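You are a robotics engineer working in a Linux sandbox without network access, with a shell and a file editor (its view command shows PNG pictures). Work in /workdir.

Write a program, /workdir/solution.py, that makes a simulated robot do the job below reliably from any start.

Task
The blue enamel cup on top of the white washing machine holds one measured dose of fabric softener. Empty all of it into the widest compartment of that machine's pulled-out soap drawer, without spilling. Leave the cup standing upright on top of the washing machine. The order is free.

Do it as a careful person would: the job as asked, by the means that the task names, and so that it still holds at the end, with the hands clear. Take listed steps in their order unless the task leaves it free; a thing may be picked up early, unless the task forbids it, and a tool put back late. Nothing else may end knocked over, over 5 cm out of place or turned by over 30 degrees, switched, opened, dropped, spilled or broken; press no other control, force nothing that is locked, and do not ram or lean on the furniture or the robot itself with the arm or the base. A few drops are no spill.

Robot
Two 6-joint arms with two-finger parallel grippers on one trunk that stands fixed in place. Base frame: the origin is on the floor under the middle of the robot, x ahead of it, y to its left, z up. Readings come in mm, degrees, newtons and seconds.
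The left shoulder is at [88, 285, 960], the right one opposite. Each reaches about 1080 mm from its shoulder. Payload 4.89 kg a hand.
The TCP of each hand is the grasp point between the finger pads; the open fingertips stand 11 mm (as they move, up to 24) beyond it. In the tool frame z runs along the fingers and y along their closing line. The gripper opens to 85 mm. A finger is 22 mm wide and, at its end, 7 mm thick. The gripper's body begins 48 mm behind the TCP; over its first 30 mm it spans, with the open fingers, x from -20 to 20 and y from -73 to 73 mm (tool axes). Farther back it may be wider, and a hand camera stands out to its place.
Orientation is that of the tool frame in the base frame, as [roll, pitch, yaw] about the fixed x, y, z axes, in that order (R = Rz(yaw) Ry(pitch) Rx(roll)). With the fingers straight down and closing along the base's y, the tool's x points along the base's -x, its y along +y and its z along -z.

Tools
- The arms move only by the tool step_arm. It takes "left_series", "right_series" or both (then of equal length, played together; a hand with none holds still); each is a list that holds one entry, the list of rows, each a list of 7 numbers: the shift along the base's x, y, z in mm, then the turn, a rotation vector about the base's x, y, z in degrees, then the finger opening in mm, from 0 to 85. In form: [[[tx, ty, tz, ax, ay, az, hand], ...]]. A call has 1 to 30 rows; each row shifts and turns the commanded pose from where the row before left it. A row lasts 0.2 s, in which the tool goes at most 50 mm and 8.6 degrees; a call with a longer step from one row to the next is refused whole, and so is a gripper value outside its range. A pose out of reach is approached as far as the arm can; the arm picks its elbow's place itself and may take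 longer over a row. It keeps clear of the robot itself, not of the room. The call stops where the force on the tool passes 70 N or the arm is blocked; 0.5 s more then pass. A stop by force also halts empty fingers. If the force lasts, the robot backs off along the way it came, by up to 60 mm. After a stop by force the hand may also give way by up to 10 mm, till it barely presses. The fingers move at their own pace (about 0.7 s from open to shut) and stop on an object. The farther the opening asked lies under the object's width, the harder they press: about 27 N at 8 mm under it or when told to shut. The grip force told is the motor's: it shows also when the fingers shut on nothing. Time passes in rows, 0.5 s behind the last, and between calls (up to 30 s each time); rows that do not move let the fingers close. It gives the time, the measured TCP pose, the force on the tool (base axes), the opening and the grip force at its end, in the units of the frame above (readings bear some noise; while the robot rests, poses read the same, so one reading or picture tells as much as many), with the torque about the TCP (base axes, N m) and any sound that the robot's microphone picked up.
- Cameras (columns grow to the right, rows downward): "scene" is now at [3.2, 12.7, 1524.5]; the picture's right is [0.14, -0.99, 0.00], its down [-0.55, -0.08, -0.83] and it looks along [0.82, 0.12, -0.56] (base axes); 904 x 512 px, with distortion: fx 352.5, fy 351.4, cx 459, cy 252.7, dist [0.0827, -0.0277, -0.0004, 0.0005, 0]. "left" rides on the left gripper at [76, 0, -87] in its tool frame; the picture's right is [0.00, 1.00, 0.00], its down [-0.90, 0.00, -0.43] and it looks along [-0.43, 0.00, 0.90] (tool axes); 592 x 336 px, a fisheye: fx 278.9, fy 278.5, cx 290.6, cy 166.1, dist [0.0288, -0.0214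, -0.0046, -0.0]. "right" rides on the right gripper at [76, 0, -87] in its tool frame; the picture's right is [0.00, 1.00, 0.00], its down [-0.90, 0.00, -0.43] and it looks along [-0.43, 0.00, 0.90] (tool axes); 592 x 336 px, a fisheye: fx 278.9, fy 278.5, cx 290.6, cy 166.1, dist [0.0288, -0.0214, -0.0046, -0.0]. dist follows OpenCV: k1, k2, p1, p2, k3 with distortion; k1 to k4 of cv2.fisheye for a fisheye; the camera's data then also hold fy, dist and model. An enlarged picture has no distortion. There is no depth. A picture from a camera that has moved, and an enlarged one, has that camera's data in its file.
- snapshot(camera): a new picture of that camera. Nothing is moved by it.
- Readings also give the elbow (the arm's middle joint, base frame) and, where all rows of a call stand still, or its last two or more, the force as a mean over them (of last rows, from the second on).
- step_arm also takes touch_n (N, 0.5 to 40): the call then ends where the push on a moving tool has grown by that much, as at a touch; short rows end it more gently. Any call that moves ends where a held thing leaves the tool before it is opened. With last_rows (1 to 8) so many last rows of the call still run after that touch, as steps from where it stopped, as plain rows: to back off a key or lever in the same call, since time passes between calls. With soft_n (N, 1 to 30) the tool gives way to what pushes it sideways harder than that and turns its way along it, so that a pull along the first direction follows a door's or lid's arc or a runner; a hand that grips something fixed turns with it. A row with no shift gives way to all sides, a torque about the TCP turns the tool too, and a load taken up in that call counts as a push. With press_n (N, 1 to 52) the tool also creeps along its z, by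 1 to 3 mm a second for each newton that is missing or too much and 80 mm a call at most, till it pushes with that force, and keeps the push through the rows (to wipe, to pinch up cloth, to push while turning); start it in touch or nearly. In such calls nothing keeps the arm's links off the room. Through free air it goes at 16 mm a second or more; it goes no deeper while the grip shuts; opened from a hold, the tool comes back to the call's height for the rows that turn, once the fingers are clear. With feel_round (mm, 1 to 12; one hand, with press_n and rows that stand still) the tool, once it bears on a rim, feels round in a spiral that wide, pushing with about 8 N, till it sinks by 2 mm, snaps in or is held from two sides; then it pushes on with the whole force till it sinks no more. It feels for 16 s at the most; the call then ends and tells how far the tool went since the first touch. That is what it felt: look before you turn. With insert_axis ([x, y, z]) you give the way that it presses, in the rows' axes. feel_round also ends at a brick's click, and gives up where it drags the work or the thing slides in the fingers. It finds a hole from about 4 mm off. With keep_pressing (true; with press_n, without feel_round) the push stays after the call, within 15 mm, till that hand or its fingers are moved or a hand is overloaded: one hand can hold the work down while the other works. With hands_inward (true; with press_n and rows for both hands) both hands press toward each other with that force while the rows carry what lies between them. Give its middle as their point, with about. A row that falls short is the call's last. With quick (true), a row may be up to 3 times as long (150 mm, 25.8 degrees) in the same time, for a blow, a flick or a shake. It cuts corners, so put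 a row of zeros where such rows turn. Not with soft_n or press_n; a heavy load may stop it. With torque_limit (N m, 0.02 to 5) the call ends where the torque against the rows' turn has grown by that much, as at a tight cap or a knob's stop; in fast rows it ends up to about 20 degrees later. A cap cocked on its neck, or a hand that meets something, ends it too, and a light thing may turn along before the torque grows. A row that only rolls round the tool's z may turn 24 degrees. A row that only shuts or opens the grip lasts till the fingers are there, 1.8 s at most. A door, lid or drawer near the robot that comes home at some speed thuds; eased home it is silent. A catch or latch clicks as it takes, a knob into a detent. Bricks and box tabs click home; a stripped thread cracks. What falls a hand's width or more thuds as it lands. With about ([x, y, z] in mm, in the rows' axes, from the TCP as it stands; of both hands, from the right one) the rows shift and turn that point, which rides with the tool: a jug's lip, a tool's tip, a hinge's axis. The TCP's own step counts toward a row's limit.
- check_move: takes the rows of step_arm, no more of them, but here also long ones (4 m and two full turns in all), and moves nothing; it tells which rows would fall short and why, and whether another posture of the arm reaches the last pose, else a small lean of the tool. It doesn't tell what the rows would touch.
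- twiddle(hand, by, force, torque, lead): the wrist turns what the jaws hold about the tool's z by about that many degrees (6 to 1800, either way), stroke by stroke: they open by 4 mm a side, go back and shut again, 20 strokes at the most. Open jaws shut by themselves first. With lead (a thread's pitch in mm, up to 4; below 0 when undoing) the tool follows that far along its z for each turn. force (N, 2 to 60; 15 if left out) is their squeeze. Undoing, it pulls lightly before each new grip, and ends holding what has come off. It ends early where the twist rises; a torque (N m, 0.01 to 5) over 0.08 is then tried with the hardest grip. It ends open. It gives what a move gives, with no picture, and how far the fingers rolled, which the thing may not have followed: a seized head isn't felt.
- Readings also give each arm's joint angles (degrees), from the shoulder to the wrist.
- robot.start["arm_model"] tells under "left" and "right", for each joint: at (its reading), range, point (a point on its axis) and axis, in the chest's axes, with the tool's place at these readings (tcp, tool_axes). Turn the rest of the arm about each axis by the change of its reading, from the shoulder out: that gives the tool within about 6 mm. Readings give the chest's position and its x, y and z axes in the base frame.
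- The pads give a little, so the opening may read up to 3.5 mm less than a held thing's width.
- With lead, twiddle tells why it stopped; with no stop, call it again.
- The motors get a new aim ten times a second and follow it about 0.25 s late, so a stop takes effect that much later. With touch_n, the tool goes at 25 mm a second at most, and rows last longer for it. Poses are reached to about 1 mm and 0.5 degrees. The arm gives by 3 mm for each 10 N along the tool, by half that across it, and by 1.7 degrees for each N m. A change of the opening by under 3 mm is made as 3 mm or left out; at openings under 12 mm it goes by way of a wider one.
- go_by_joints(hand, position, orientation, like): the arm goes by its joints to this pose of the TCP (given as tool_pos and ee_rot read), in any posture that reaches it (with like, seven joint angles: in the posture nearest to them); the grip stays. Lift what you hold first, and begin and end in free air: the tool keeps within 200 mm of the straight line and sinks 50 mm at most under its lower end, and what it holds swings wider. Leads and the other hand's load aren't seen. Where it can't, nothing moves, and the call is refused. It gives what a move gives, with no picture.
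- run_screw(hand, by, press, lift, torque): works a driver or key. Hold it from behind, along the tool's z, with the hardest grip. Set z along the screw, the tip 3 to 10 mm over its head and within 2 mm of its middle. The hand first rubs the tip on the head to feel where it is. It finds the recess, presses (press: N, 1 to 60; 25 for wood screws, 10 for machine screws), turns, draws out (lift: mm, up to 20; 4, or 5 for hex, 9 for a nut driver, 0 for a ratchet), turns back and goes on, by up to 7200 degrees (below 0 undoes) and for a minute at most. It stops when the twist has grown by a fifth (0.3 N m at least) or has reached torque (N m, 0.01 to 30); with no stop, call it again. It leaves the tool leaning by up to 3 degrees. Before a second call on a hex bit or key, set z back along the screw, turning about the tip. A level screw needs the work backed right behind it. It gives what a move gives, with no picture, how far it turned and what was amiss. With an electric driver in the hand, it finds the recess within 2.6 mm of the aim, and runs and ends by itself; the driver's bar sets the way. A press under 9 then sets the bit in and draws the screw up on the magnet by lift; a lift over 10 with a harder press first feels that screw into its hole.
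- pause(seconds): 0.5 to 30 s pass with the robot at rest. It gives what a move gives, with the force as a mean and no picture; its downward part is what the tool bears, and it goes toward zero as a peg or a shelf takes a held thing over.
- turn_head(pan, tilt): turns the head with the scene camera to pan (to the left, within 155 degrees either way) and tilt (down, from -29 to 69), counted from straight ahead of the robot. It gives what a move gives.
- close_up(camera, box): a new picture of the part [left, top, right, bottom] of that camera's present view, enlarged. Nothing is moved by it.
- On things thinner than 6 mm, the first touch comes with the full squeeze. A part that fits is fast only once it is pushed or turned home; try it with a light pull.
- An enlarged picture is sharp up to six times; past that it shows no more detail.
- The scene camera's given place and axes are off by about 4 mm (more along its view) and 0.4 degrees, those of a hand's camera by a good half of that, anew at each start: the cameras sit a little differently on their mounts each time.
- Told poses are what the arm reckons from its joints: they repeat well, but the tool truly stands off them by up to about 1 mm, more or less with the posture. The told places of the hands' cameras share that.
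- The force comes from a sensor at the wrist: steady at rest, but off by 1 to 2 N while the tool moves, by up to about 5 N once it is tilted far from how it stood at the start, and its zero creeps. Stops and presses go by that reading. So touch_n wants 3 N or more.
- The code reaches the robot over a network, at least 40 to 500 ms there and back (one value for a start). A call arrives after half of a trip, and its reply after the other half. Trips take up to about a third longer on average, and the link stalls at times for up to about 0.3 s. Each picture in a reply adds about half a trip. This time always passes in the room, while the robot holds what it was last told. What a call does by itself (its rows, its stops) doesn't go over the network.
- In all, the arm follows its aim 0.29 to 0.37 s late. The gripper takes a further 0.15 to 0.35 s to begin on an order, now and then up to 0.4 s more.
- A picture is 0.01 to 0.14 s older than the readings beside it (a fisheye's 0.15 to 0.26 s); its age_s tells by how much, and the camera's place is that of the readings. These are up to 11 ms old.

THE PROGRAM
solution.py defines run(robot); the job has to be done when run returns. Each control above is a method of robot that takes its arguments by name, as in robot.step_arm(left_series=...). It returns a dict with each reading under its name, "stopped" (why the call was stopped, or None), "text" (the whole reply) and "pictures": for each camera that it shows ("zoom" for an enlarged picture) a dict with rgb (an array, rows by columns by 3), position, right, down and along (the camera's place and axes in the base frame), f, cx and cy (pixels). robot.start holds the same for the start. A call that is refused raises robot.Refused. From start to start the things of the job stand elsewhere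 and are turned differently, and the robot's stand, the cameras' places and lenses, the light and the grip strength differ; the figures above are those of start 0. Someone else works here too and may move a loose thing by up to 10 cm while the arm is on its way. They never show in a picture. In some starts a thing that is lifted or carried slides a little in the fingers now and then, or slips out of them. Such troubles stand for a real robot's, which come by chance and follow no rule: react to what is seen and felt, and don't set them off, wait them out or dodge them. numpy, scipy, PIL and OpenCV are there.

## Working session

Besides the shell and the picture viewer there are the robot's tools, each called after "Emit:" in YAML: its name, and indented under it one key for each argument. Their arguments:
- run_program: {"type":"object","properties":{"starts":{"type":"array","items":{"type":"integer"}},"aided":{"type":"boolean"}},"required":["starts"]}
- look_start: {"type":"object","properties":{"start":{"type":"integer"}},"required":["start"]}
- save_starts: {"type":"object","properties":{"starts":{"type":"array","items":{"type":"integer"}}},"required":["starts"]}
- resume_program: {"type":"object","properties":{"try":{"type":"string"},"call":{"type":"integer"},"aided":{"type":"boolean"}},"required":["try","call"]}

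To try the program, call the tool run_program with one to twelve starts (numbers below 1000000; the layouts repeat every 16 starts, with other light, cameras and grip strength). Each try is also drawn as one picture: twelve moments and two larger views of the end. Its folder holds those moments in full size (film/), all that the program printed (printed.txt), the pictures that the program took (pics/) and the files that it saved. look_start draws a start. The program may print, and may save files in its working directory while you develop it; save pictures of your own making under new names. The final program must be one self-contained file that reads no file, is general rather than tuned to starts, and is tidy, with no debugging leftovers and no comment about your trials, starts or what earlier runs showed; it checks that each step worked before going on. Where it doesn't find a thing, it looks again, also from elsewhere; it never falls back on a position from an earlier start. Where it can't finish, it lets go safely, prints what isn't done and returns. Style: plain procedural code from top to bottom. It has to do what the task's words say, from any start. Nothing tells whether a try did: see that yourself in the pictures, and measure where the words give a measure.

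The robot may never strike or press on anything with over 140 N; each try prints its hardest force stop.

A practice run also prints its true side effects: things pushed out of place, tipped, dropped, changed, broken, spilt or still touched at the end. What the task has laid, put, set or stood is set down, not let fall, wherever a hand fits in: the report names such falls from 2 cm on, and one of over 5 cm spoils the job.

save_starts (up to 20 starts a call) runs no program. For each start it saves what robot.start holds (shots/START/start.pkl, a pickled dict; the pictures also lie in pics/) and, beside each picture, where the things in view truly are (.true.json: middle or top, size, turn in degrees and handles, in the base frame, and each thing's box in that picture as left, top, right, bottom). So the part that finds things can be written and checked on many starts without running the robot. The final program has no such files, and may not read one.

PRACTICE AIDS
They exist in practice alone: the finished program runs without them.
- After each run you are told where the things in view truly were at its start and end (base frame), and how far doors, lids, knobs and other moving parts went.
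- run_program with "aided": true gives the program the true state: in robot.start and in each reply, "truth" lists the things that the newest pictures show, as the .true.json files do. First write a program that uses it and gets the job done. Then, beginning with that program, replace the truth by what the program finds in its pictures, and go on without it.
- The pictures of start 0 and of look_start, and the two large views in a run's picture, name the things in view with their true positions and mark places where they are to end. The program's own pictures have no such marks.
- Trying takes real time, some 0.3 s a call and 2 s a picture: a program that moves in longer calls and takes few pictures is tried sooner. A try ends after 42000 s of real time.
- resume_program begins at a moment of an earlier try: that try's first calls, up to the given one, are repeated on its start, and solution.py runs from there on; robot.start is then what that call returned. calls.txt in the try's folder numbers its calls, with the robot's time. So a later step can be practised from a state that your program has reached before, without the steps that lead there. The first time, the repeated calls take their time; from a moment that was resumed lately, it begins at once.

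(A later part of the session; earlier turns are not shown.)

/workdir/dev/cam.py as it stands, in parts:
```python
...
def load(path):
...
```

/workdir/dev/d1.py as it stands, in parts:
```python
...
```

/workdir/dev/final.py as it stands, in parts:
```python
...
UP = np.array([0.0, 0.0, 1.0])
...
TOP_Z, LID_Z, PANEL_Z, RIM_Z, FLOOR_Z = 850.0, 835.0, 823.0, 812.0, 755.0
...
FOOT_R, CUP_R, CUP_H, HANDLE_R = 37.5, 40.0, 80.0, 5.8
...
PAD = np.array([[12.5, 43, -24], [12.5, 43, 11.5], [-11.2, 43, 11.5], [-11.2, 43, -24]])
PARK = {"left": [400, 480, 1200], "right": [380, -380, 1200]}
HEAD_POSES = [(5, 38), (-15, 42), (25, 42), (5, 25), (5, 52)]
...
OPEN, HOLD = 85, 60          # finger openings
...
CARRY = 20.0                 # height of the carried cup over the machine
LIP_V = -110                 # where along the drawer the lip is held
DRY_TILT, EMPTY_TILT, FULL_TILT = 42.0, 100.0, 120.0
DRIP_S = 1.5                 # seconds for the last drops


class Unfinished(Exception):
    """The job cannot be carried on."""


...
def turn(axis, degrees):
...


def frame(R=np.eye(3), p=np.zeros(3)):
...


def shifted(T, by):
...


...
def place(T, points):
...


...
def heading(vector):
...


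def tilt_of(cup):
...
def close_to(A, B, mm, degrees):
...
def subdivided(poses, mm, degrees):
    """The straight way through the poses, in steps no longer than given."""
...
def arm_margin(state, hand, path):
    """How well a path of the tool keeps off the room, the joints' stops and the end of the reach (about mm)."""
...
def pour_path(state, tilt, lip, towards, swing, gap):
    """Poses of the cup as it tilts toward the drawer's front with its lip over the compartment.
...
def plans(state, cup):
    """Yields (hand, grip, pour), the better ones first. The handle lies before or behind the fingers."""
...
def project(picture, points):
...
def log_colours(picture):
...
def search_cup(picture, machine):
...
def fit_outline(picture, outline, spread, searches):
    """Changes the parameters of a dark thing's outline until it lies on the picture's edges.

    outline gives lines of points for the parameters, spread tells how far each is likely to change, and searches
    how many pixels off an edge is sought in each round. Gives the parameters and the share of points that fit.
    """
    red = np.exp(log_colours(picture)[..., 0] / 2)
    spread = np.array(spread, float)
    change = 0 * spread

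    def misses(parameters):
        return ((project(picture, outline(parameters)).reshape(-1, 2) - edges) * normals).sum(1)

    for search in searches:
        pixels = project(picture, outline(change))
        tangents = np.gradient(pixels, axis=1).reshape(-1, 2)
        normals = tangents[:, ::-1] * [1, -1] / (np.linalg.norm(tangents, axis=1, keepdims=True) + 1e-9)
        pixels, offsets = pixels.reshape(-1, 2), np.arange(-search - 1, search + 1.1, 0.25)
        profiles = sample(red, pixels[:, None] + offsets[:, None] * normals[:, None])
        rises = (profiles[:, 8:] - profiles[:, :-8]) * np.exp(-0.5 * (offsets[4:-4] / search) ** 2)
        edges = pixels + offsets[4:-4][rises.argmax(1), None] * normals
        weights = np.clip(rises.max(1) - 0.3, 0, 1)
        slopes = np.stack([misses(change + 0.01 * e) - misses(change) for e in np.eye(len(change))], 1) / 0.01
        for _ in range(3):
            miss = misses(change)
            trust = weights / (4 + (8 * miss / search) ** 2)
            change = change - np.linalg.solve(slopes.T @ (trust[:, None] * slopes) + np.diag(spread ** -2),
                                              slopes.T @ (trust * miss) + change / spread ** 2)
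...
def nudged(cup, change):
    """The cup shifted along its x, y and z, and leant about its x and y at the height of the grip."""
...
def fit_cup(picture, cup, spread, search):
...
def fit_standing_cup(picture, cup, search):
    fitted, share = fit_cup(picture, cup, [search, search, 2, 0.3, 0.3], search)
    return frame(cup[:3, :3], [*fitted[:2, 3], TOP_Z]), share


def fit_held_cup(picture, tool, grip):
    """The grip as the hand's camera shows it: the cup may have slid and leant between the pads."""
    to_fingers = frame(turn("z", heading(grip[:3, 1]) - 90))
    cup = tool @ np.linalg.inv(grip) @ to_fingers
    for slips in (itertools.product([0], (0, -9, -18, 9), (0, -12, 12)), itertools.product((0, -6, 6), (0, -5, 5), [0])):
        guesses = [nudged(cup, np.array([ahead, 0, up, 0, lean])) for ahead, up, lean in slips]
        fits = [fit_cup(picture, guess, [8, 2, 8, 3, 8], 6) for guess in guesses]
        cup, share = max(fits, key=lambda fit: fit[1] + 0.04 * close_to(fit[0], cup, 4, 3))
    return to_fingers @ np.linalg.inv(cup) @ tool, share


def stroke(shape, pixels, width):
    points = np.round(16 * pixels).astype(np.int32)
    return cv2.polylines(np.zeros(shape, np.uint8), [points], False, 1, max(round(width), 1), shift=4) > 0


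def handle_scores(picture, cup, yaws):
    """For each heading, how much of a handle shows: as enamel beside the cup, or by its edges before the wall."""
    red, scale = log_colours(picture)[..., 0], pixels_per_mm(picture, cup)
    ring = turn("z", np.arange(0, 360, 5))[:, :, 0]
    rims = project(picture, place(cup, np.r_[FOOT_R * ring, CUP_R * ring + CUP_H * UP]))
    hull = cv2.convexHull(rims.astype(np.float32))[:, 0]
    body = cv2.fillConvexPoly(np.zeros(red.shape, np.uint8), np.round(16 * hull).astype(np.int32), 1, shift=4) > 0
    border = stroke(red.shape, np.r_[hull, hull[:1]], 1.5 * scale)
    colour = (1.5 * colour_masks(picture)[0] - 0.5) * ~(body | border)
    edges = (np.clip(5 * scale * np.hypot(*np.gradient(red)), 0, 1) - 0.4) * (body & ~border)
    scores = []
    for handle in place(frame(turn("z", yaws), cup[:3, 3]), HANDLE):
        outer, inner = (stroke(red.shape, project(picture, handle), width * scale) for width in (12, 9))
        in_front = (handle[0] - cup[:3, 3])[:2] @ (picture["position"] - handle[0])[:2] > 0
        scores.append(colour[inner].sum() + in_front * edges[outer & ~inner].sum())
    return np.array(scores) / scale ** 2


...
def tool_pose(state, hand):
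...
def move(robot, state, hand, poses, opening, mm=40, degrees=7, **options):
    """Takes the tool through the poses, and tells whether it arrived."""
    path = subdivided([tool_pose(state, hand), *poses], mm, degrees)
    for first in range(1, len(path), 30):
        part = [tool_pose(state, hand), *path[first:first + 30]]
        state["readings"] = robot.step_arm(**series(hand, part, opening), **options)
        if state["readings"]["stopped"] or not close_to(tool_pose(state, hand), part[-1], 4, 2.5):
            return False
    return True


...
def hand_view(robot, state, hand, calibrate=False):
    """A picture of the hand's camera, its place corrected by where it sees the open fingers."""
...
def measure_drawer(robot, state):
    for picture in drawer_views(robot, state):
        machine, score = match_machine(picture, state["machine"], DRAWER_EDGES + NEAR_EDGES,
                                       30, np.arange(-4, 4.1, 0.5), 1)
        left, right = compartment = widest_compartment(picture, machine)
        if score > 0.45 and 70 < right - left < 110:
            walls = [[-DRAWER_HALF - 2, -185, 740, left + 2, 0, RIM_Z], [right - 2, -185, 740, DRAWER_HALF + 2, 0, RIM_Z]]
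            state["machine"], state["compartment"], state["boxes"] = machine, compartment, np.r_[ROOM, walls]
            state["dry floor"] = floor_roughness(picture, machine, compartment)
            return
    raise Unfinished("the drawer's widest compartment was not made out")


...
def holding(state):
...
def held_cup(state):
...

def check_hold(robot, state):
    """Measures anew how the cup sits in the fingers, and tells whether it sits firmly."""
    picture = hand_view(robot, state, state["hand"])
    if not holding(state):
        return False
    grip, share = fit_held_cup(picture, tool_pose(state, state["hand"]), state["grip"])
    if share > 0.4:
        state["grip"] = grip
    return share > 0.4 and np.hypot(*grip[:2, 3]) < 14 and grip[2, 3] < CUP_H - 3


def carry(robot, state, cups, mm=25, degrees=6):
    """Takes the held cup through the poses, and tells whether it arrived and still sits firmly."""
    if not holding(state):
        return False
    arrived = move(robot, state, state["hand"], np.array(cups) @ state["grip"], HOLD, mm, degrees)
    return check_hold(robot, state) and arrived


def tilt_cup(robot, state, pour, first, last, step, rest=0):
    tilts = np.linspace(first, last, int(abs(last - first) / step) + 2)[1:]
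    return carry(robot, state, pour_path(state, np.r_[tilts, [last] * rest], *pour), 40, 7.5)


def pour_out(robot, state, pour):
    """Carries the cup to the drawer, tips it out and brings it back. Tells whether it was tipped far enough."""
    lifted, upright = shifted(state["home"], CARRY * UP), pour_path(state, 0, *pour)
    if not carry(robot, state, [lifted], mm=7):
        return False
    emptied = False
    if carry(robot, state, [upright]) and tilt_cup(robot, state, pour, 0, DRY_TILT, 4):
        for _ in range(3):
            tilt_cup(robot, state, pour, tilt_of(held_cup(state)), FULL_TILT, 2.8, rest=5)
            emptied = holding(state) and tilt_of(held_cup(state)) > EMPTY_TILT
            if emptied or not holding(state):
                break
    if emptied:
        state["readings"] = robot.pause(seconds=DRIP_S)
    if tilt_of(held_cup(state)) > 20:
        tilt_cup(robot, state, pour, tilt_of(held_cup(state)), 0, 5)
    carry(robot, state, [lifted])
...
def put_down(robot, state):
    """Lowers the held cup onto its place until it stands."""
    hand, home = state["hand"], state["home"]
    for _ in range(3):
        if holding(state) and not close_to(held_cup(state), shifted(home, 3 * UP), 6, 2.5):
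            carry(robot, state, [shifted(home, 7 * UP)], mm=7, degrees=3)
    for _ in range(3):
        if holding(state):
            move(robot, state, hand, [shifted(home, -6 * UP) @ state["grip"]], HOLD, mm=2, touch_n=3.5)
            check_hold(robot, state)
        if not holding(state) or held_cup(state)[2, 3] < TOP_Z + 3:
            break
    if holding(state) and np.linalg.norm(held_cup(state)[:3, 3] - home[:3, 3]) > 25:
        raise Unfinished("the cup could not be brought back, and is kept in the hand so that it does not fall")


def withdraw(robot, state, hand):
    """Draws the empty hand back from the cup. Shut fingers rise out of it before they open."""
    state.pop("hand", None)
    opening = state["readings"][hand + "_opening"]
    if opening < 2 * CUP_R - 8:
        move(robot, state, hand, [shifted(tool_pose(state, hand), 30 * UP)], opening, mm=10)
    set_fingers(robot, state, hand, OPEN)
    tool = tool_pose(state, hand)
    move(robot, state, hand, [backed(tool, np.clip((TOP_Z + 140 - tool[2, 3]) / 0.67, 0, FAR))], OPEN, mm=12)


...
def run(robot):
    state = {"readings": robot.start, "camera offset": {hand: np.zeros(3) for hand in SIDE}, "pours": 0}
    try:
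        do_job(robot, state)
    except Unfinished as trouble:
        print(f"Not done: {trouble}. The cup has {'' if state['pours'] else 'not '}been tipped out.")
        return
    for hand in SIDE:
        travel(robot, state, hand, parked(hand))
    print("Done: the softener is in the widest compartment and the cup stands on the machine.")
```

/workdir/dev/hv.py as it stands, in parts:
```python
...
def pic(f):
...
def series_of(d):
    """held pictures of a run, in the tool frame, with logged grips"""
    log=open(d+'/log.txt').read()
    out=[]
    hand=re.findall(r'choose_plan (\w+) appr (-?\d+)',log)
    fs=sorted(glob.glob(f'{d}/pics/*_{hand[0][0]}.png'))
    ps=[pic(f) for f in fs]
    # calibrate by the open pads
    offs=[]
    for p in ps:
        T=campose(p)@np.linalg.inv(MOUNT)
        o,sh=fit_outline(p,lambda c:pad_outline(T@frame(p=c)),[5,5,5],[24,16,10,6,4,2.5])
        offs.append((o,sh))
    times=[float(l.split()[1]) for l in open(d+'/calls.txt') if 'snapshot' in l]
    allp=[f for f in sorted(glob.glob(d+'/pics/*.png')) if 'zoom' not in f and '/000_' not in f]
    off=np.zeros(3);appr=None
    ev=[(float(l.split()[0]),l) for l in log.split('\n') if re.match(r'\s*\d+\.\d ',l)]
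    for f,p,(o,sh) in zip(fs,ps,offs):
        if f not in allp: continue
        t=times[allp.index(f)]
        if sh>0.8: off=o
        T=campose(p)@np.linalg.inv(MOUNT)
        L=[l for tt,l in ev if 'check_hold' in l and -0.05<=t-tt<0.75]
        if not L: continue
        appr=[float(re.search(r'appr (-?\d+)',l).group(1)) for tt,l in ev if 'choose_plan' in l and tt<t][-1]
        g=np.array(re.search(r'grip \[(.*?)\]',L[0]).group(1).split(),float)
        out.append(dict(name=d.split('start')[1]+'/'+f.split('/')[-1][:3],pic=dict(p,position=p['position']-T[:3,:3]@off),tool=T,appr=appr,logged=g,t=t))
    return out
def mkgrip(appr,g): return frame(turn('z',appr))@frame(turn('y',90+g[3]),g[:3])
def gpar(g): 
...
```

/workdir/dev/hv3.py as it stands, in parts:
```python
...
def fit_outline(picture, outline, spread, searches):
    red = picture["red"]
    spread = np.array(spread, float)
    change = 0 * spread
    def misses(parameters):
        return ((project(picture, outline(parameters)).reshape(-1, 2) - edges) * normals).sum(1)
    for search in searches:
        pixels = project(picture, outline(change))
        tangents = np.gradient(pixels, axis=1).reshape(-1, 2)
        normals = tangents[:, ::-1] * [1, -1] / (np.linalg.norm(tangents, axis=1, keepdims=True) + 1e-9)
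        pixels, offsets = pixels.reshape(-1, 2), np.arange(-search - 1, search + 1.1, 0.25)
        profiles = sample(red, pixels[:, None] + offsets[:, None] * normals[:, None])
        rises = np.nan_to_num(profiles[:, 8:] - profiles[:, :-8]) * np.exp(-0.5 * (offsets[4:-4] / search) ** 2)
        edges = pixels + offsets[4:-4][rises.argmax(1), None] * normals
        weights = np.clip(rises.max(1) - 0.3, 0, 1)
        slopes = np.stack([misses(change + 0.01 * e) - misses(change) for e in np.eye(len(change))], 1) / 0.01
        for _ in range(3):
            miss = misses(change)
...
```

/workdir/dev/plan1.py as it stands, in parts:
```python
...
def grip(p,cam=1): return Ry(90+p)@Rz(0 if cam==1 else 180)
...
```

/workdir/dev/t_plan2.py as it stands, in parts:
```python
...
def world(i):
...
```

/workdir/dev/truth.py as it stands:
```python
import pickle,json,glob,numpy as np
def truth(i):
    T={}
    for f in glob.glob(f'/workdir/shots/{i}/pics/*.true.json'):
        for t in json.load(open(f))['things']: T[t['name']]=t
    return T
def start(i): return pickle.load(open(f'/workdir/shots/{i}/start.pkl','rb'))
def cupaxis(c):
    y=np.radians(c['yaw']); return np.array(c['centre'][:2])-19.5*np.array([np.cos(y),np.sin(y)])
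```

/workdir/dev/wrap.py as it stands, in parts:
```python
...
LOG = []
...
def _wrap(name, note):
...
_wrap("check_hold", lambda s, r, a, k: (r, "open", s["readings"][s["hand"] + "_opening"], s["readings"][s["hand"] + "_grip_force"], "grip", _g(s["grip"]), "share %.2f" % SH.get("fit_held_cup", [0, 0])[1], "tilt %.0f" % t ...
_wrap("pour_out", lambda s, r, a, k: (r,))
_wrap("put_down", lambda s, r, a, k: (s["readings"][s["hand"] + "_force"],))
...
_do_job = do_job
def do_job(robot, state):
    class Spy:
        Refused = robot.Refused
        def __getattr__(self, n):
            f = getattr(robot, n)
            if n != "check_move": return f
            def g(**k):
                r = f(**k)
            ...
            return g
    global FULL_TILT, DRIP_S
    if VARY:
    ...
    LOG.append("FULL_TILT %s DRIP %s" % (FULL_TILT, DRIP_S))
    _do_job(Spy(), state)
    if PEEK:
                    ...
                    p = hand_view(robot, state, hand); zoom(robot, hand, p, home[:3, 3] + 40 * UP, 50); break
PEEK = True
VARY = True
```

```bash
cd /workdir/dev; python - <<'E'
s=open('hv.py').read()
s=s.replace("        if sh>0.8: off=o\n","        if sh>0.8 and not [l for tt,l in ev if 'check_hold' in l and tt-0.75<t] : off=o\n")
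s=s.replace("""    for f,p,(o,sh) in zip(fs,ps,offs):
        if f not in allp: continue""","""    first=min(tt for tt,l in ev if 'check_hold' in l)
    for f,p,(o,sh) in zip(fs,ps,offs):
        if f not in allp: continue""").replace("if sh>0.8 and not [l for tt,l in ev if 'check_hold' in l and tt-0.75<t] : off=o","if sh>0.8 and t<first-3.2: off=o")
open('hv.py','w').write(s)
s=open('final.py').read()
def rep(a,b):
    global s
    assert s.count(a)==1,(a,s.count(a))
    s=s.replace(a,b)
rep('''    red = np.exp(log_colours(picture)[..., 0] / 2)
    spread = np.array''','''    red = np.where(picture.get("hidden", False), np.nan, np.exp(log_colours(picture)[..., 0] / 2))
    spread = np.array''')
rep("rises = (profiles[:, 8:] - profiles[:, :-8]) * np.exp","rises = np.nan_to_num(profiles[:, 8:] - profiles[:, :-8]) * np.exp")
i=s.index('def fit_held_cup');j=s.index('def handle_scores')
s=s[:i]+'''def stroke(shape, pixels, width):
    points = np.round(16 * pixels).astype(np.int32)
    return cv2.polylines(np.zeros(shape, np.uint8), [points], False, 1, max(round(width), 1), shift=4) > 0


def fit_held_cup(picture, tool, grip):
    """The grip as the hand's camera shows it: the cup may have slid and leant between the pads."""
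    fingers = [project(picture, place(tool, FINGER * [1, side, 1])) for side in (-1, 1)]
    left, right = (stroke(picture["rgb"].shape[:2], finger, 0.22 * picture["f"]) for finger in fingers)
    picture = dict(picture, hidden=left | right)
    to_fingers = frame(turn("z", heading(grip[:3, 1]) - 90))
    cup = tool @ np.linalg.inv(grip) @ to_fingers
    for slips, search in ((SLIDES, 6), (SETTLINGS, 3)):
        guesses = [nudged(cup, np.array([ahead, 0, up, 0, lean])) for ahead, up, lean in slips]
        fits = [fit_cup(picture, guess, [8, 2, 8, 3, 8], search) for guess in guesses]
        cup, share = max(fits, key=lambda fit: fit[1] + 0.03 * close_to(fit[0], cup, 4, 3))
    return to_fingers @ np.linalg.inv(cup) @ tool, share


'''+s[j:]
rep('''PARK = {''','''FINGER = np.array([[0, 46, 2], [0, 50, -40.0]])
PARK = {''')
rep('''

class Unfinished''','''
# How the cup may have moved in the fingers (ahead, up, lean): first the rough guesses, then the fine ones.
SLIDES = list(itertools.product((0, -8, 8), (0, -10, -20), (0, -12, 12))) + [(0, 9, 0), (0, 0, -24), (0, 0, 24)]
SETTLINGS = [(0, 0, 0), (3, 2, -3), (-3, -2, 3), (6, 3, -6), (-6, -3, 6)]


class Unfinished''')
open('final.py','w').write(s)
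E
python hv.py 012 014; cat > hv4.py <<'E'
from hv import *
import pickle,time
D=pickle.load(open('/tmp/held.pkl','rb'))
np.set_printoptions(precision=1,suppress=True,linewidth=200)
for k in (sys.argv[1:] or D):
    g=mkgrip(D[k][0]['appr'],[0,0,63,42]);print(k)
    for e in D[k]:
        if abs(e['logged'][2]-63)<1.5 and gpar(g)[2]>75: g=mkgrip(e['appr'],[0,0,63,42])
        t=time.process_time()
        g,s=fit_held_cup(e['pic'],e['tool'],g);t=time.process_time()-t
        g0,s0=fit_held_cup(e['pic'],e['tool'],mkgrip(e['appr'],[0,0,63,42]))
        c=e['tool']@np.linalg.inv(g)
        print('  ',e['name'][-3:],gpar(g),'%.2f'%s,gpar(g0),'%.2f'%s0,'tilt %.0f z %.1f'%(tilt_of(c),c[2,3]),'%.2fs'%t)
E
(python hv4.py 65 69 70 59 > /tmp/a.txt & python hv4.py 60 58 64 > /tmp/b.txt; wait); cat /tmp/a.txt /tmp/b.txt
```

```text
{'58': 9, '72': 9, '59': 9, '60': 18, '61': 9, '62': 9, '64': 9, '65': 11, '69': 9, '70': 9}
65
   028 [-0.1 -0.  62.5 41.5] 0.57 [-0.1 -0.  62.5 41.5] 0.57 tilt 1 z 850.6 0.58s
   030 [-0.4  0.3 62.8 41. ] 0.56 [-0.4  0.4 62.8 41. ] 0.57 tilt 1 z 868.1 0.57s
   033 [-0.9  0.5 63.5 43.1] 0.62 [-0.2  0.4 63.2 43.8] 0.59 tilt 2 z 870.2 0.55s
   035 [-0.9  0.  63.6 42.7] 0.67 [-1.1 -0.  63.7 42.5] 0.67 tilt 43 z 879.9 0.56s
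   039 [-0.1 -0.2 63.3 43.3] 0.66 [-1.9 -0.  64.1 40.6] 0.66 tilt 120 z 915.4 0.55s
   044 [-1.9  0.4 61.6 51.4] 0.58 [-2.   0.4 61.7 51.4] 0.57 tilt 9 z 873.5 0.54s
   047 [-2.2  0.1 61.9 52.6] 0.71 [-2.4  0.  62.  52.5] 0.71 tilt 9 z 860.9 0.52s
   049 [-2.2  0.1 61.8 52.7] 0.70 [-2.1  0.1 61.7 52.8] 0.70 tilt 8 z 855.4 0.53s
   051 [-5.6 -0.2 59.6 61.6] 0.67 [-5.1 -0.1 59.2 61.9] 0.66 tilt 1 z 849.6 0.57s
   054 [-8.3 -0.3 58.9 69.4] 0.53 [-4.7 -0.1 57.5 35.1] 0.30 tilt 1 z 848.4 0.60s
   056 [-8.2 -0.  57.4 73.7] 0.47 [-5.1 -0.1 55.6 34.6] 0.27 tilt 1 z 850.1 0.55s
69
   031 [-1.2  0.6 63.3 41.4] 0.72 [-1.2  0.6 63.3 41.4] 0.72 tilt 1 z 850.0 0.56s
   033 [-1.1  0.5 63.3 41.6] 0.72 [-1.5  0.8 63.3 41.4] 0.72 tilt 1 z 869.5 0.51s
   036 [-1.3 -0.1 64.1 40.5] 0.64 [-1.5 -0.2 64.2 40.3] 0.64 tilt 1 z 868.3 0.52s
   038 [-2.   0.1 64.6 41.3] 0.70 [-2.1  0.1 64.6 41.1] 0.71 tilt 41 z 878.7 0.53s
   042 [-4.1  0.1 64.7 41.1] 0.74 [-4.2  0.1 64.8 40.9] 0.75 tilt 120 z 915.0 0.54s
   046 [-4.4 -1.4 62.9 51.9] 0.61 [-4.6 -1.5 63.1 51.6] 0.60 tilt 11 z 872.9 0.54s
   049 [-4.1 -0.4 62.5 51.7] 0.75 [-4.1 -0.4 62.5 51.7] 0.75 tilt 2 z 871.7 0.50s
   051 [-4.2 -0.4 62.5 51.5] 0.70 [-4.3 -0.4 62.5 51.5] 0.70 tilt 1 z 857.2 0.50s
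   053 [-3.9 -0.4 62.2 51.7] 0.73 [-5.  -0.4 62.6 50.1] 0.76 tilt 1 z 853.0 0.51s
70
   027 [-0.2  0.  64.6 40.3] 0.76 [-0.2  0.  64.6 40.3] 0.76 tilt 2 z 849.0 0.52s
   029 [-0.8  0.1 64.7 39.9] 0.78 [-0.6  0.1 64.6 40.1] 0.77 tilt 1 z 869.0 0.53s
   032 [ 1.2  0.6 64.  42.2] 0.69 [ 1.8  0.8 63.6 42.9] 0.67 tilt 2 z 869.8 0.53s
   034 [-0.3  0.2 64.8 41.3] 0.69 [-0.7  0.1 65.  40.8] 0.70 tilt 43 z 884.1 0.52s
   038 [-0.1  0.1 64.8 41.1] 0.70 [-0.4  0.2 64.9 40.8] 0.73 tilt 121 z 929.9 0.49s
   042 [ 0.7  0.5 64.2 43.1] 0.69 [ 0.6  0.6 64.3 43. ] 0.68 tilt 2 z 869.6 0.49s
   045 [14.5 -0.4 83.9 43.2] 0.74 [14.4 -0.4 84.  43.1] 0.74 tilt 1 z 850.4 0.44s
   047 [15.3 -0.1 83.3 43.8] 0.72 [14.4 -0.3 83.9 43.2] 0.77 tilt 1 z 856.9 0.49s
   049 [14.5 -0.4 83.9 43.4] 0.78 [14.2 -0.5 84.1 43.2] 0.78 tilt 1 z 850.3 0.51s
59
   027 [ 0.1  1.1 64.1 41.4] 0.76 [ 0.1  1.1 64.1 41.4] 0.76 tilt 1 z 849.2 0.48s
   029 [-0.3  1.1 64.2 40.9] 0.78 [-0.2  1.1 64.2 41.1] 0.77 tilt 1 z 869.4 0.47s
   032 [ 0.1  0.2 64.  41.8] 0.71 [ 0.1  0.1 64.  41.9] 0.70 tilt 1 z 869.5 0.48s
   034 [ 0.5  1.2 64.  42.1] 0.75 [ 0.6  1.1 63.9 42.2] 0.73 tilt 42 z 876.1 0.48s
   038 [ 0.1  0.1 64.3 41.5] 0.59 [-0.   0.  64.4 41.4] 0.59 tilt 121 z 904.9 0.49s
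   043 [ 0.1  0.2 64.1 41.9] 0.67 [ 0.1  0.1 64.  42. ] 0.68 tilt 1 z 870.3 0.50s
   046 [-0.4  1.1 64.3 41.1] 0.79 [-0.4  1.1 64.3 41.1] 0.78 tilt 2 z 870.7 0.49s
   048 [-0.6  1.2 64.3 41. ] 0.78 [-0.7  1.2 64.3 40.9] 0.78 tilt 1 z 856.8 0.48s
   050 [-0.1  0.9 64.2 41.1] 0.78 [-0.1  1.  64.2 41.1] 0.78 tilt 1 z 850.2 0.47s
60
   029 [-1.3  0.8 62.8 41.9] 0.73 [-1.3  0.8 62.8 41.9] 0.73 tilt 0 z 850.2 0.59s
   031 [-0.6  0.9 63.  42.8] 0.73 [-0.4  1.  62.8 43.2] 0.74 tilt 1 z 868.7 0.58s
   034 [-5.5  0.1 81.8 44.2] 0.71 [-5.7  0.1 81.8 44.1] 0.71 tilt 2 z 852.3 0.57s
   036 [-5.4 -0.  82.1 47.1] 0.75 [-6.5  0.3 82.6 46.5] 0.77 tilt 3 z 868.8 0.57s
   039 [-4.8 -0.  81.7 47.7] 0.75 [-4.9  0.  81.8 47.6] 0.75 tilt 1 z 856.7 0.55s
   041 [-4.8 -0.  81.7 47.6] 0.75 [-4.9 -0.  81.8 47.5] 0.75 tilt 1 z 852.3 0.55s
   061 [-1.7  0.6 63.1 41.9] 0.68 [-1.7  0.6 63.1 41.9] 0.68 tilt 1 z 850.3 0.53s
   063 [-1.5 -0.4 63.2 41.8] 0.70 [-1.5 -0.5 63.2 41.8] 0.71 tilt 1 z 869.4 0.53s
   066 [ 7.3  0.5 64.6 52.5] 0.60 [ 7.5  0.5 64.6 52.6] 0.60 tilt 11 z 868.3 0.57s
   068 [ 8.1  0.3 64.1 53.2] 0.56 [ 8.2  0.3 64.  53.3] 0.56 tilt 41 z 881.2 0.60s
   072 [ 7.8 -0.2 64.6 52.6] 0.62 [ 6.3 -0.2 64.  49.1] 0.62 tilt 122 z 916.3 0.59s
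   076 [ 6.3  0.1 64.3 55.6] 0.58 [ 6.2  0.1 64.4 55.5] 0.58 tilt 2 z 870.0 0.60s
   078 [ 3.8  1.1 65.8 54.3] 0.61 [ 3.8  1.1 65.8 54.2] 0.64 tilt 4 z 866.0 0.49s
   081 [ 3.9  1.  65.8 54.3] 0.56 [ 4.   1.  65.7 54.4] 0.57 tilt 3 z 862.9 0.52s
   083 [ 5.6  0.6 64.5 55.6] 0.61 [ 5.6  0.6 64.5 55.6] 0.64 tilt 1 z 862.6 0.53s
   085 [ 6.5  0.3 63.8 56.2] 0.62 [ 6.3  0.3 63.9 56.1] 0.62 tilt 0 z 862.6 0.54s
   087 [ 6.5  0.2 63.8 56.2] 0.64 [ 6.5  0.2 63.8 56.2] 0.64 tilt 1 z 857.1 0.54s
   090 [ 6.2  0.2 64.  56. ] 0.65 [ 6.4  0.1 63.9 56.1] 0.66 tilt 1 z 853.6 0.50s
58
   056 [-0.2  0.4 63.  40.7] 0.71 [-0.2  0.4 63.  40.7] 0.71 tilt 1 z 850.0 0.51s
   058 [-0.3  0.2 63.1 40.6] 0.71 [-0.4  0.2 63.1 40.5] 0.71 tilt 1 z 868.5 0.52s
   061 [-0.2  0.6 63.1 40.8] 0.73 [-0.4  0.8 63.2 40.7] 0.71 tilt 1 z 870.1 0.50s
   064 [ 0.1 -0.2 63.1 41.3] 0.67 [ 0.  -0.3 63.1 41.2] 0.66 tilt 41 z 876.0 0.50s
   067 [ 1.4  0.5 62.6 42.8] 0.65 [ 1.3  0.5 62.7 42.7] 0.64 tilt 107 z 886.2 0.52s
   072 [-0.5  0.9 63.2 40.7] 0.70 [-0.6  0.9 63.2 40.6] 0.72 tilt 2 z 870.0 0.50s
   075 [-0.2  0.7 63.2 40.7] 0.69 [-0.2  0.4 63.2 40.7] 0.69 tilt 0 z 869.3 0.49s
   077 [-0.3  0.8 63.1 40.8] 0.70 [-0.5  0.6 63.2 40.5] 0.69 tilt 1 z 857.5 0.52s
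   079 [-0.2  0.8 63.1 40.7] 0.70 [-0.2  0.7 63.1 40.9] 0.69 tilt 1 z 850.5 0.48s
64
   028 [-1.8 -0.7 63.9 40.2] 0.72 [-1.8 -0.7 63.9 40.2] 0.72 tilt 2 z 849.5 0.52s
   030 [-2.1 -0.3 64.1 39.7] 0.69 [-1.9  0.2 63.9 40. ] 0.65 tilt 0 z 869.2 0.54s
   033 [-0.7  0.8 63.7 42.1] 0.67 [-0.8  0.8 63.7 42. ] 0.68 tilt 2 z 869.3 0.51s
   035 [-0.9  0.  63.8 41.6] 0.69 [-0.8 -0.  63.8 41.7] 0.71 tilt 43 z 881.7 0.49s
   039 [ 0.2  0.2 63.1 42.1] 0.67 [-1.2 -0.1 64.3 39.6] 0.69 tilt 120 z 917.0 0.50s
   043 [-0.7  0.7 63.7 42. ] 0.66 [-0.8  0.7 63.8 41.9] 0.66 tilt 0 z 869.6 0.50s
   046 [-1.8 -0.2 64.1 40. ] 0.69 [-1.8 -0.2 64.1 40.1] 0.69 tilt 3 z 869.2 0.51s
   048 [-2.1 -0.3 64.1 39.9] 0.69 [-2.1 -0.5 64.1 39.8] 0.69 tilt 1 z 856.6 0.51s
   050 [-1.9 -0.2 64.1 39.9] 0.71 [-2.1 -0.2 64.2 39.7] 0.71 tilt 0 z 850.5 0.51s
```

```bash
cd /workdir/dev; cp final.py final_v1.py; python - <<'E'
s=open('final.py').read()
def rep(a,b):
    global s
    assert s.count(a)==1,(a,s.count(a))
    s=s.replace(a,b)
rep('''DRY_TILT, EMPTY_TILT, FULL_TILT = 42.0, 100.0, 120.0
DRIP_S = 1.5                 # seconds for the last drops
''','''DRY_TILT, EMPTY_TILT, FULL_TILT = 42.0, 98.0, 110.0   # nothing runs yet, all has run out, the tilt aimed at
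''')
rep('''    for first in range(1, len(path), 30):
        part = [tool_pose(state, hand), *path[first:first + 30]]
''','''    for first in range(0, len(path) - 1, 30):
        part = path[first:first + 31]
''')
rep("30, np.arange(-4, 4.1, 0.5), 1)","30, np.arange(-6, 6.1, 0.5), 1)")
i=s.index('def check_hold');j=s.index('def withdraw')
s=s[:i]+'''def check_hold(robot, state):
    """Measures anew how the cup sits in the fingers, and tells whether it sits firmly."""
    state["firm"] = False
    if holding(state):
        hand = state["hand"]
        grip, share = fit_held_cup(hand_view(robot, state, hand), tool_pose(state, hand), state["grip"])
        if share > 0.38:
            state["grip"], state["firm"] = grip, np.hypot(*grip[:2, 3]) < 14 and grip[2, 3] < CUP_H - 3
    return state["firm"]


def carry(robot, state, cups, mm=25, degrees=6):
    """Takes the held cup through the poses, and tells whether it arrived and still sits firmly."""
    arrived = holding(state) and move(robot, state, state["hand"], np.array(cups) @ state["grip"], HOLD, mm, degrees)
    return check_hold(robot, state) and arrived


def tilt_cup(robot, state, pour, first, last, step, rest=0):
    tilts = np.linspace(first, last, int(abs(last - first) / step) + 2)[1:]
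    return carry(robot, state, pour_path(state, np.r_[tilts, [last] * rest], *pour), 40, 7.5)


def can_pour(state, pour):
    tools = pour_path(state, np.linspace(0, FULL_TILT - 4, 13), *pour) @ state["grip"]
    return arm_margin(state, state["hand"], tools) > 0


def inside_edge(state, cup):
    """How far behind the machine's front edge the cup's foot is."""
    return (cup[..., :3, 3] - state["machine"][:3, 3]) @ state["machine"][:3, 1]


def standing_places(state, pour):
    """Upright poses of the cup on the machine, along the way from its own place toward the drawer."""
    way = subdivided([state["home"], shifted(pour_path(state, 0, *pour), -CARRY * UP)], 10, 5)
    return way[:max(np.sum(inside_edge(state, way) > 70), 1)]


def pour_out(robot, state, pour):
    """Carries the cup to the drawer, tips it out and rights it. Tells whether it was tipped far enough."""
    lifted, before_edge = shifted(standing_places(state, pour)[[0, -1]], CARRY * UP)
    for cup, mm in ((lifted, 7), (before_edge, 25), (pour_path(state, 0, *pour), 25)):
        if not (carry(robot, state, [cup], mm) and can_pour(state, pour)):
            return False
    if tilt_cup(robot, state, pour, 0, DRY_TILT, 4) and can_pour(state, pour):
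        for _ in range(3):
            if tilt_of(held_cup(state)) < FULL_TILT - 6:
                tilt_cup(robot, state, pour, tilt_of(held_cup(state)), FULL_TILT, 2.8, rest=5)
    emptied = holding(state) and tilt_of(held_cup(state)) > EMPTY_TILT
    if emptied:
        state["readings"] = robot.pause(seconds=1)
    for _ in range(3):
        if tilt_of(held_cup(state)) > 25:
            tilt_cup(robot, state, pour, tilt_of(held_cup(state)), 0, 5)
    return emptied


def bring_back(robot, state, pour):
    """Takes the cup over its own place or the nearest one in reach. If it sits loosely, the first place will do."""
    places = standing_places(state, pour)
    for _ in range(4):
        cup = held_cup(state)
        aim = state["home"] if state["firm"] else cup
        margins = arm_margin(state, state["hand"], np.stack([places, shifted(places, CARRY * UP)], 1) @ state["grip"])
        spot = places[np.argmin(np.linalg.norm(places[:, :2, 3] - aim[:2, 3], axis=1) + 20 * np.maximum(3 - margins, 0))]
        if np.linalg.norm(cup[:2, 3] - spot[:2, 3]) < 15 and tilt_of(cup) < 5:
            return
        righted = frame(turn("z", heading(cup[:3, 0])), [*cup[:2, 3], TOP_Z + CARRY])
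        carry(robot, state, [righted, shifted(spot, CARRY * UP)])


def put_down(robot, state):
    """Lowers the held cup until it stands."""
    for _ in range(3):
        hand, cup = state["hand"], held_cup(state)
        if not holding(state):
            return
        if inside_edge(state, cup) < min(inside_edge(state, state["home"]) - 15, 45):
            raise Unfinished("the cup could not be brought back, and is kept in the hand so that it does not fall")
        height = cup[2, 3] - FOOT_R * np.sin(np.radians(tilt_of(cup))) - TOP_Z
        if height < 3:
            return
        move(robot, state, hand, [shifted(tool_pose(state, hand), -(height + 8) * UP)], HOLD, mm=2.5, touch_n=3.5)
        check_hold(robot, state)


'''+s[j:]
rep('''        if holding(state):
            put_down(robot, state)
''','''        if holding(state):
            bring_back(robot, state, pour)
            put_down(robot, state)
''')
rep("except Unfinished as trouble:","except (Unfinished, robot.Refused) as trouble:")
open('final.py','w').write(s)
w=open('wrap.py').read()
i=w.index('    global FULL_TILT');j=w.index('    _do_job(Spy(), state)')
w=w[:i]+w[j:]
w=w.replace('VARY = True\n','').replace('PEEK = True','PEEK = False')
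w=w.replace('''_wrap("pour_out"''','''_wrap("bring_back", lambda s, r, a, k: (s["firm"],))
_wrap("pour_out"''')
w=w.replace('''            if n != "check_move": return f
''','''            if n == "snapshot":
                def h(**k):
                    r = f(**k)
                    T = r.get("truth")
                    if T:
                        c = [t for t in (T.values() if isinstance(T, dict) else T) if "cup" in str(t.get("name"))]
                        if c and k["camera"] != "scene": LOG.append("         truth " + str({a: b for a, b in c[0].items() if a not in ("name", "size", "box", "handles")})[:150])
                    return r
                return h
            if n != "check_move": return f
''')
open('wrap.py','w').write(w)
E
python - <<'E'
from d1 import *
import json,glob
print(open(glob.glob('/workdir/shots/1/pics/*scene*.true.json')[0]).read()[:700])
E
ls ../runs/014_start69/pics | head -30 | tr '\n' ' '; python mont.py ../pics/m.png 2 700 ../runs/014_start69/pics/01[5-9]_zoom.png ../runs/014_start69/pics/02[0-1]_zoom.png
```

```text
{"time_s": 0.0, "things": [{"name": "enamel cup", "centre": [968.0, 217.0, 890.0], "size": [119.0, 80.0, 80.0], "yaw": -166.0, "tilt": 0, "foot_top_z": [850.0, 930.0], "handles": [[917.0, 205.0, 896.0]], "box": [467, 204, 489, 233]}, {"name": "washing machine soap drawer", "centre": [701.0, 2.0, 770.0], "handles": [[624.0, -69.0, 751.0]], "moves": "slides", "axis": [-0.71, -0.71, 0.0], "now": 200.0, "shut_open": [0.0, 200.0], "box": [476, 264, 570, 349]}, {"name": "washing machine top", "top": [1114.0, 152.0, 850.0], "size": [580.0, 530.0], "yaw": -45.0}, {"name": "tumble dryer program dial", "centre": [446.0, 382.0, 776.0], "handles": [[444.0, 381.0, 776.0]], "moves": "turns", "axis": [0.71
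000_left.json 000_left.png 000_right.json 000_right.png 000_scene.json 000_scene.png 005_scene.json 005_scene.png 006_zoom.json 006_zoom.png 009_left.json 009_left.png 010_zoom.json 010_zoom.png 014_scene.json 014_scene.png 015_zoom.json 015_zoom.png 016_zoom.json 016_zoom.png 018_scene.json 018_scene.png 019_zoom.json 019_zoom.png 020_zoom.json 020_zoom.png 024_right.json 024_right.png 026_right.json 026_right.png 
```

View /workdir/pics/m.png

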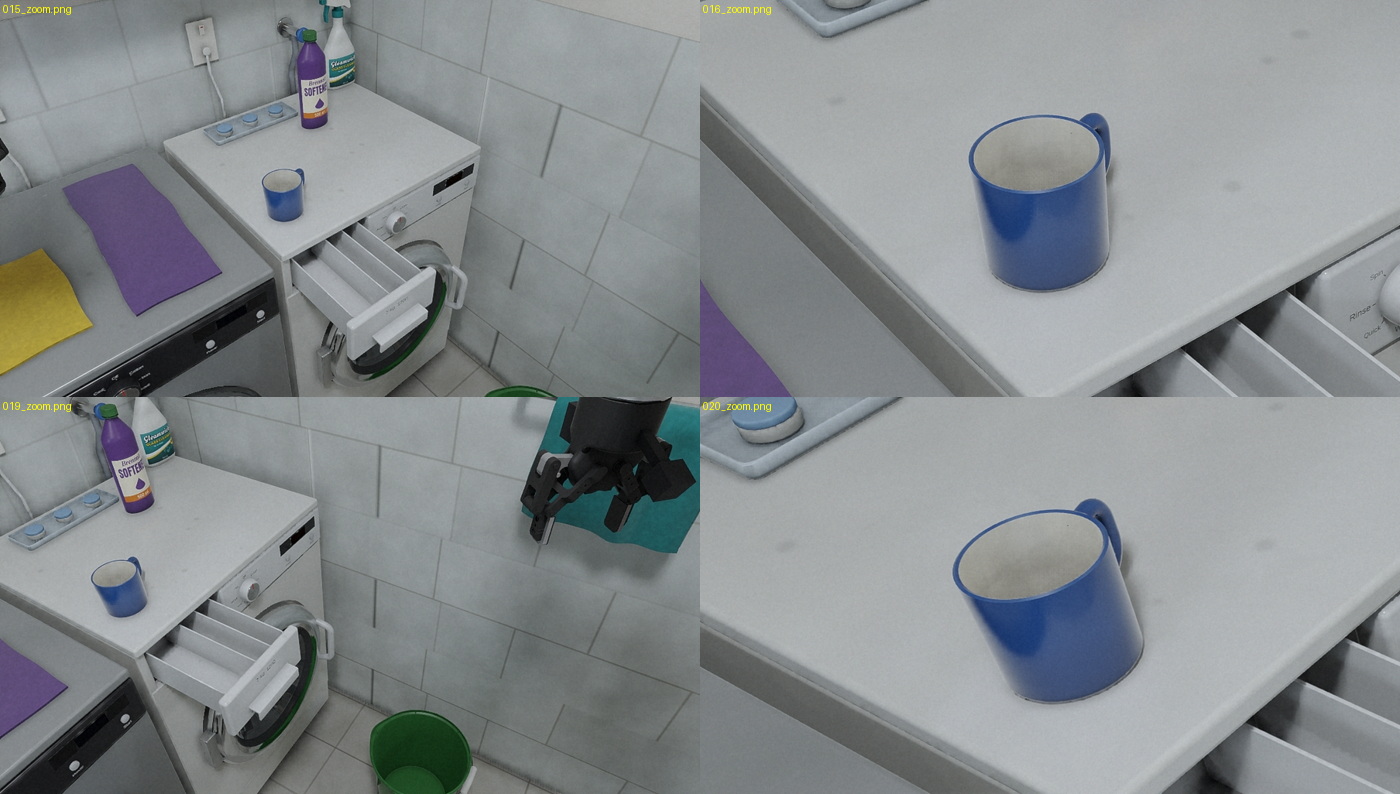

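```bash
cd /workdir/dev; cat > t_head.py <<'E'
from hv import *
np.set_printoptions(precision=1,suppress=True,linewidth=200)
for d in sorted(glob.glob('../runs/01[24]_start*')):
    log=open(d+'/log.txt').read()
    m=re.findall(r'machine \[\s*([\d.-]+)\s+([\d.-]+)\s*\] ([\d.-]+)',log)[1];M=frame(turn('z',float(m[2])),[float(m[0]),float(m[1]),0])
    w,z=pic(d+'/pics/015_zoom.png'),pic(d+'/pics/016_zoom.png')
    spot,sc=search_cup(w,M)
    r=[]
    c,s=fit_standing_cup(z,frame(p=spot),10);r.append((c[:2,3],round(s,2)))
    c,s=fit_standing_cup(z,c,5);r.append((c[:2,3],round(s,2)))
    c,s=fit_cup(z,frame(p=spot),[10,10,6,0.5,0.5],10);r.append((c[:3,3],round(s,2)))
    c,s=fit_cup(z,c,[10,10,6,0.5,0.5],4);r.append((c[:3,3],round(s,2)))
    print(d[-2:],spot[:2],'%.2f'%sc,*['%s %.2f |'%x for x in r],re.findall(r'foot (\[.*?\])',log)[0])
E
python t_head.py
```

```text
58 [1015.3  -31.6] 0.97 [1006.  -31.] 0.80 | [1005.5  -31. ] 0.80 | [1008.1  -31.1  848. ] 0.81 | [1007.4  -31.   848.7] 0.81 | [1004.   -33.4  850.4]
72 [865.6 190.1] 0.77 [862.2 189.4] 0.82 | [862.1 189.4] 0.86 | [861.3 189.3 850.9] 0.85 | [859.7 188.8 852.3] 0.91 | [848.8 184.4 850.8]
59 [889.8 306.6] 0.77 [883.2 299.2] 0.79 | [882.5 299.1] 0.85 | [883.7 299.2 849.6] 0.76 | [880.5 298.4 851.6] 0.84 | [887.7 307.  849.6]
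60 [1038.2   77.4] 0.84 [1036.    72.7] 0.77 | [1035.8   72.7] 0.72 | [1034.6   72.7  851.1] 0.76 | [1033.4   72.6  851.7] 0.72 | [1025.6   71.1  850.6]
61 [975.8 -19.4] 0.82 [967.5 -20.8] 0.93 | [967.3 -20.9] 0.91 | [970.9 -21.1 847.2] 0.94 | [970.4 -21.3 847.6] 0.93 | [975.2 -16.8 850.1]
62 [1044.8  292.2] 0.93 [1029.4  286.1] 0.80 | [1027.9  285.6] 0.82 | [1027.7  285.5  850.6] 0.86 | [1023.2  284.2  853.2] 0.97 | [1029.2  278.8  848.1]
64 [1067.7  320.1] 0.91 [1056.7  318.2] 0.83 | [1055.7  317.9] 0.83 | [1057.7  318.5  848.7] 0.81 | [1054.9  317.6  850.1] 0.86 | [1060.5  314.6  849.4]
65 [1000.9  223.8] 0.81 [989.8 219. ] 0.94 | [989.1 218.9] 0.94 | [992.6 219.6 847.2] 0.94 | [991.2 219.4 848.1] 0.95 | [986.3 220.4 851.1]
69 [804.6 211. ] 0.74 [800.  212.9] 0.46 | [798.1 214.2] 0.85 | [801.7 213.2 848.2] 0.42 | [798.3 213.8 850. ] 0.83 | [802.8 222.6 850.4]
70 [980.1 181.5] 0.76 [976.3 181.4] 0.85 | [976.1 181.4] 0.84 | [979.5 182.  847.3] 0.89 | [981.1 182.3 846.6] 0.89 | [984.3 191.8 849.4]
```

```bash
cd /workdir; python - <<'E'
s=open('dev/final.py').read()
a='''    fitted, share = fit_cup(picture, cup, [search, search, 2, 0.3, 0.3], search)
    return frame(cup[:3, :3], [*fitted[:2, 3], TOP_Z]), share
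'''
b='''    for reach in (search, search / 2):
        fitted, share = fit_cup(picture, cup, [reach, reach, 2, 0.3, 0.3], reach)
        cup = frame(cup[:3, :3], [*fitted[:2, 3], TOP_Z])
    return cup, share
'''
assert a in s
open('dev/final.py','w').write(s.replace(a,b))
E
cat dev/final.py dev/wrap.py > solution.py; python -m pyflakes dev/final.py 2>&1 | head; python -c "import ast;ast.parse(open('solution.py').read())"
cd dev; cat > t_logic.py <<'E'
from t_plan2 import *
st,C=world(12);h,g,p=next(plans(st,C));st.update(home=C,hand=h,grip=g)
P=standing_places(st,p);print(len(P),inside_edge(st,P).round(),can_pour(st,p))
g2=g@frame(turn('y',13));st['grip']=g2
print(arm_margin(st,h,np.stack([P,shifted(P,CARRY*UP)],1)@g2).round(),can_pour(st,p),shifted(P[[0,-1]],CARRY*UP).shape)
E
python t_logic.py
```

```text
python3.13: No module named pyflakes
  bottle by search 1.0
13 [160. 153. 145. 138. 131. 124. 116. 109. 102.  95.  87.  80.  73.] True
[-45. -31. -17.  -5.   7.  17.  26.  35.  43.  48.  48.  48.  48.] True (2, 4, 4)
```

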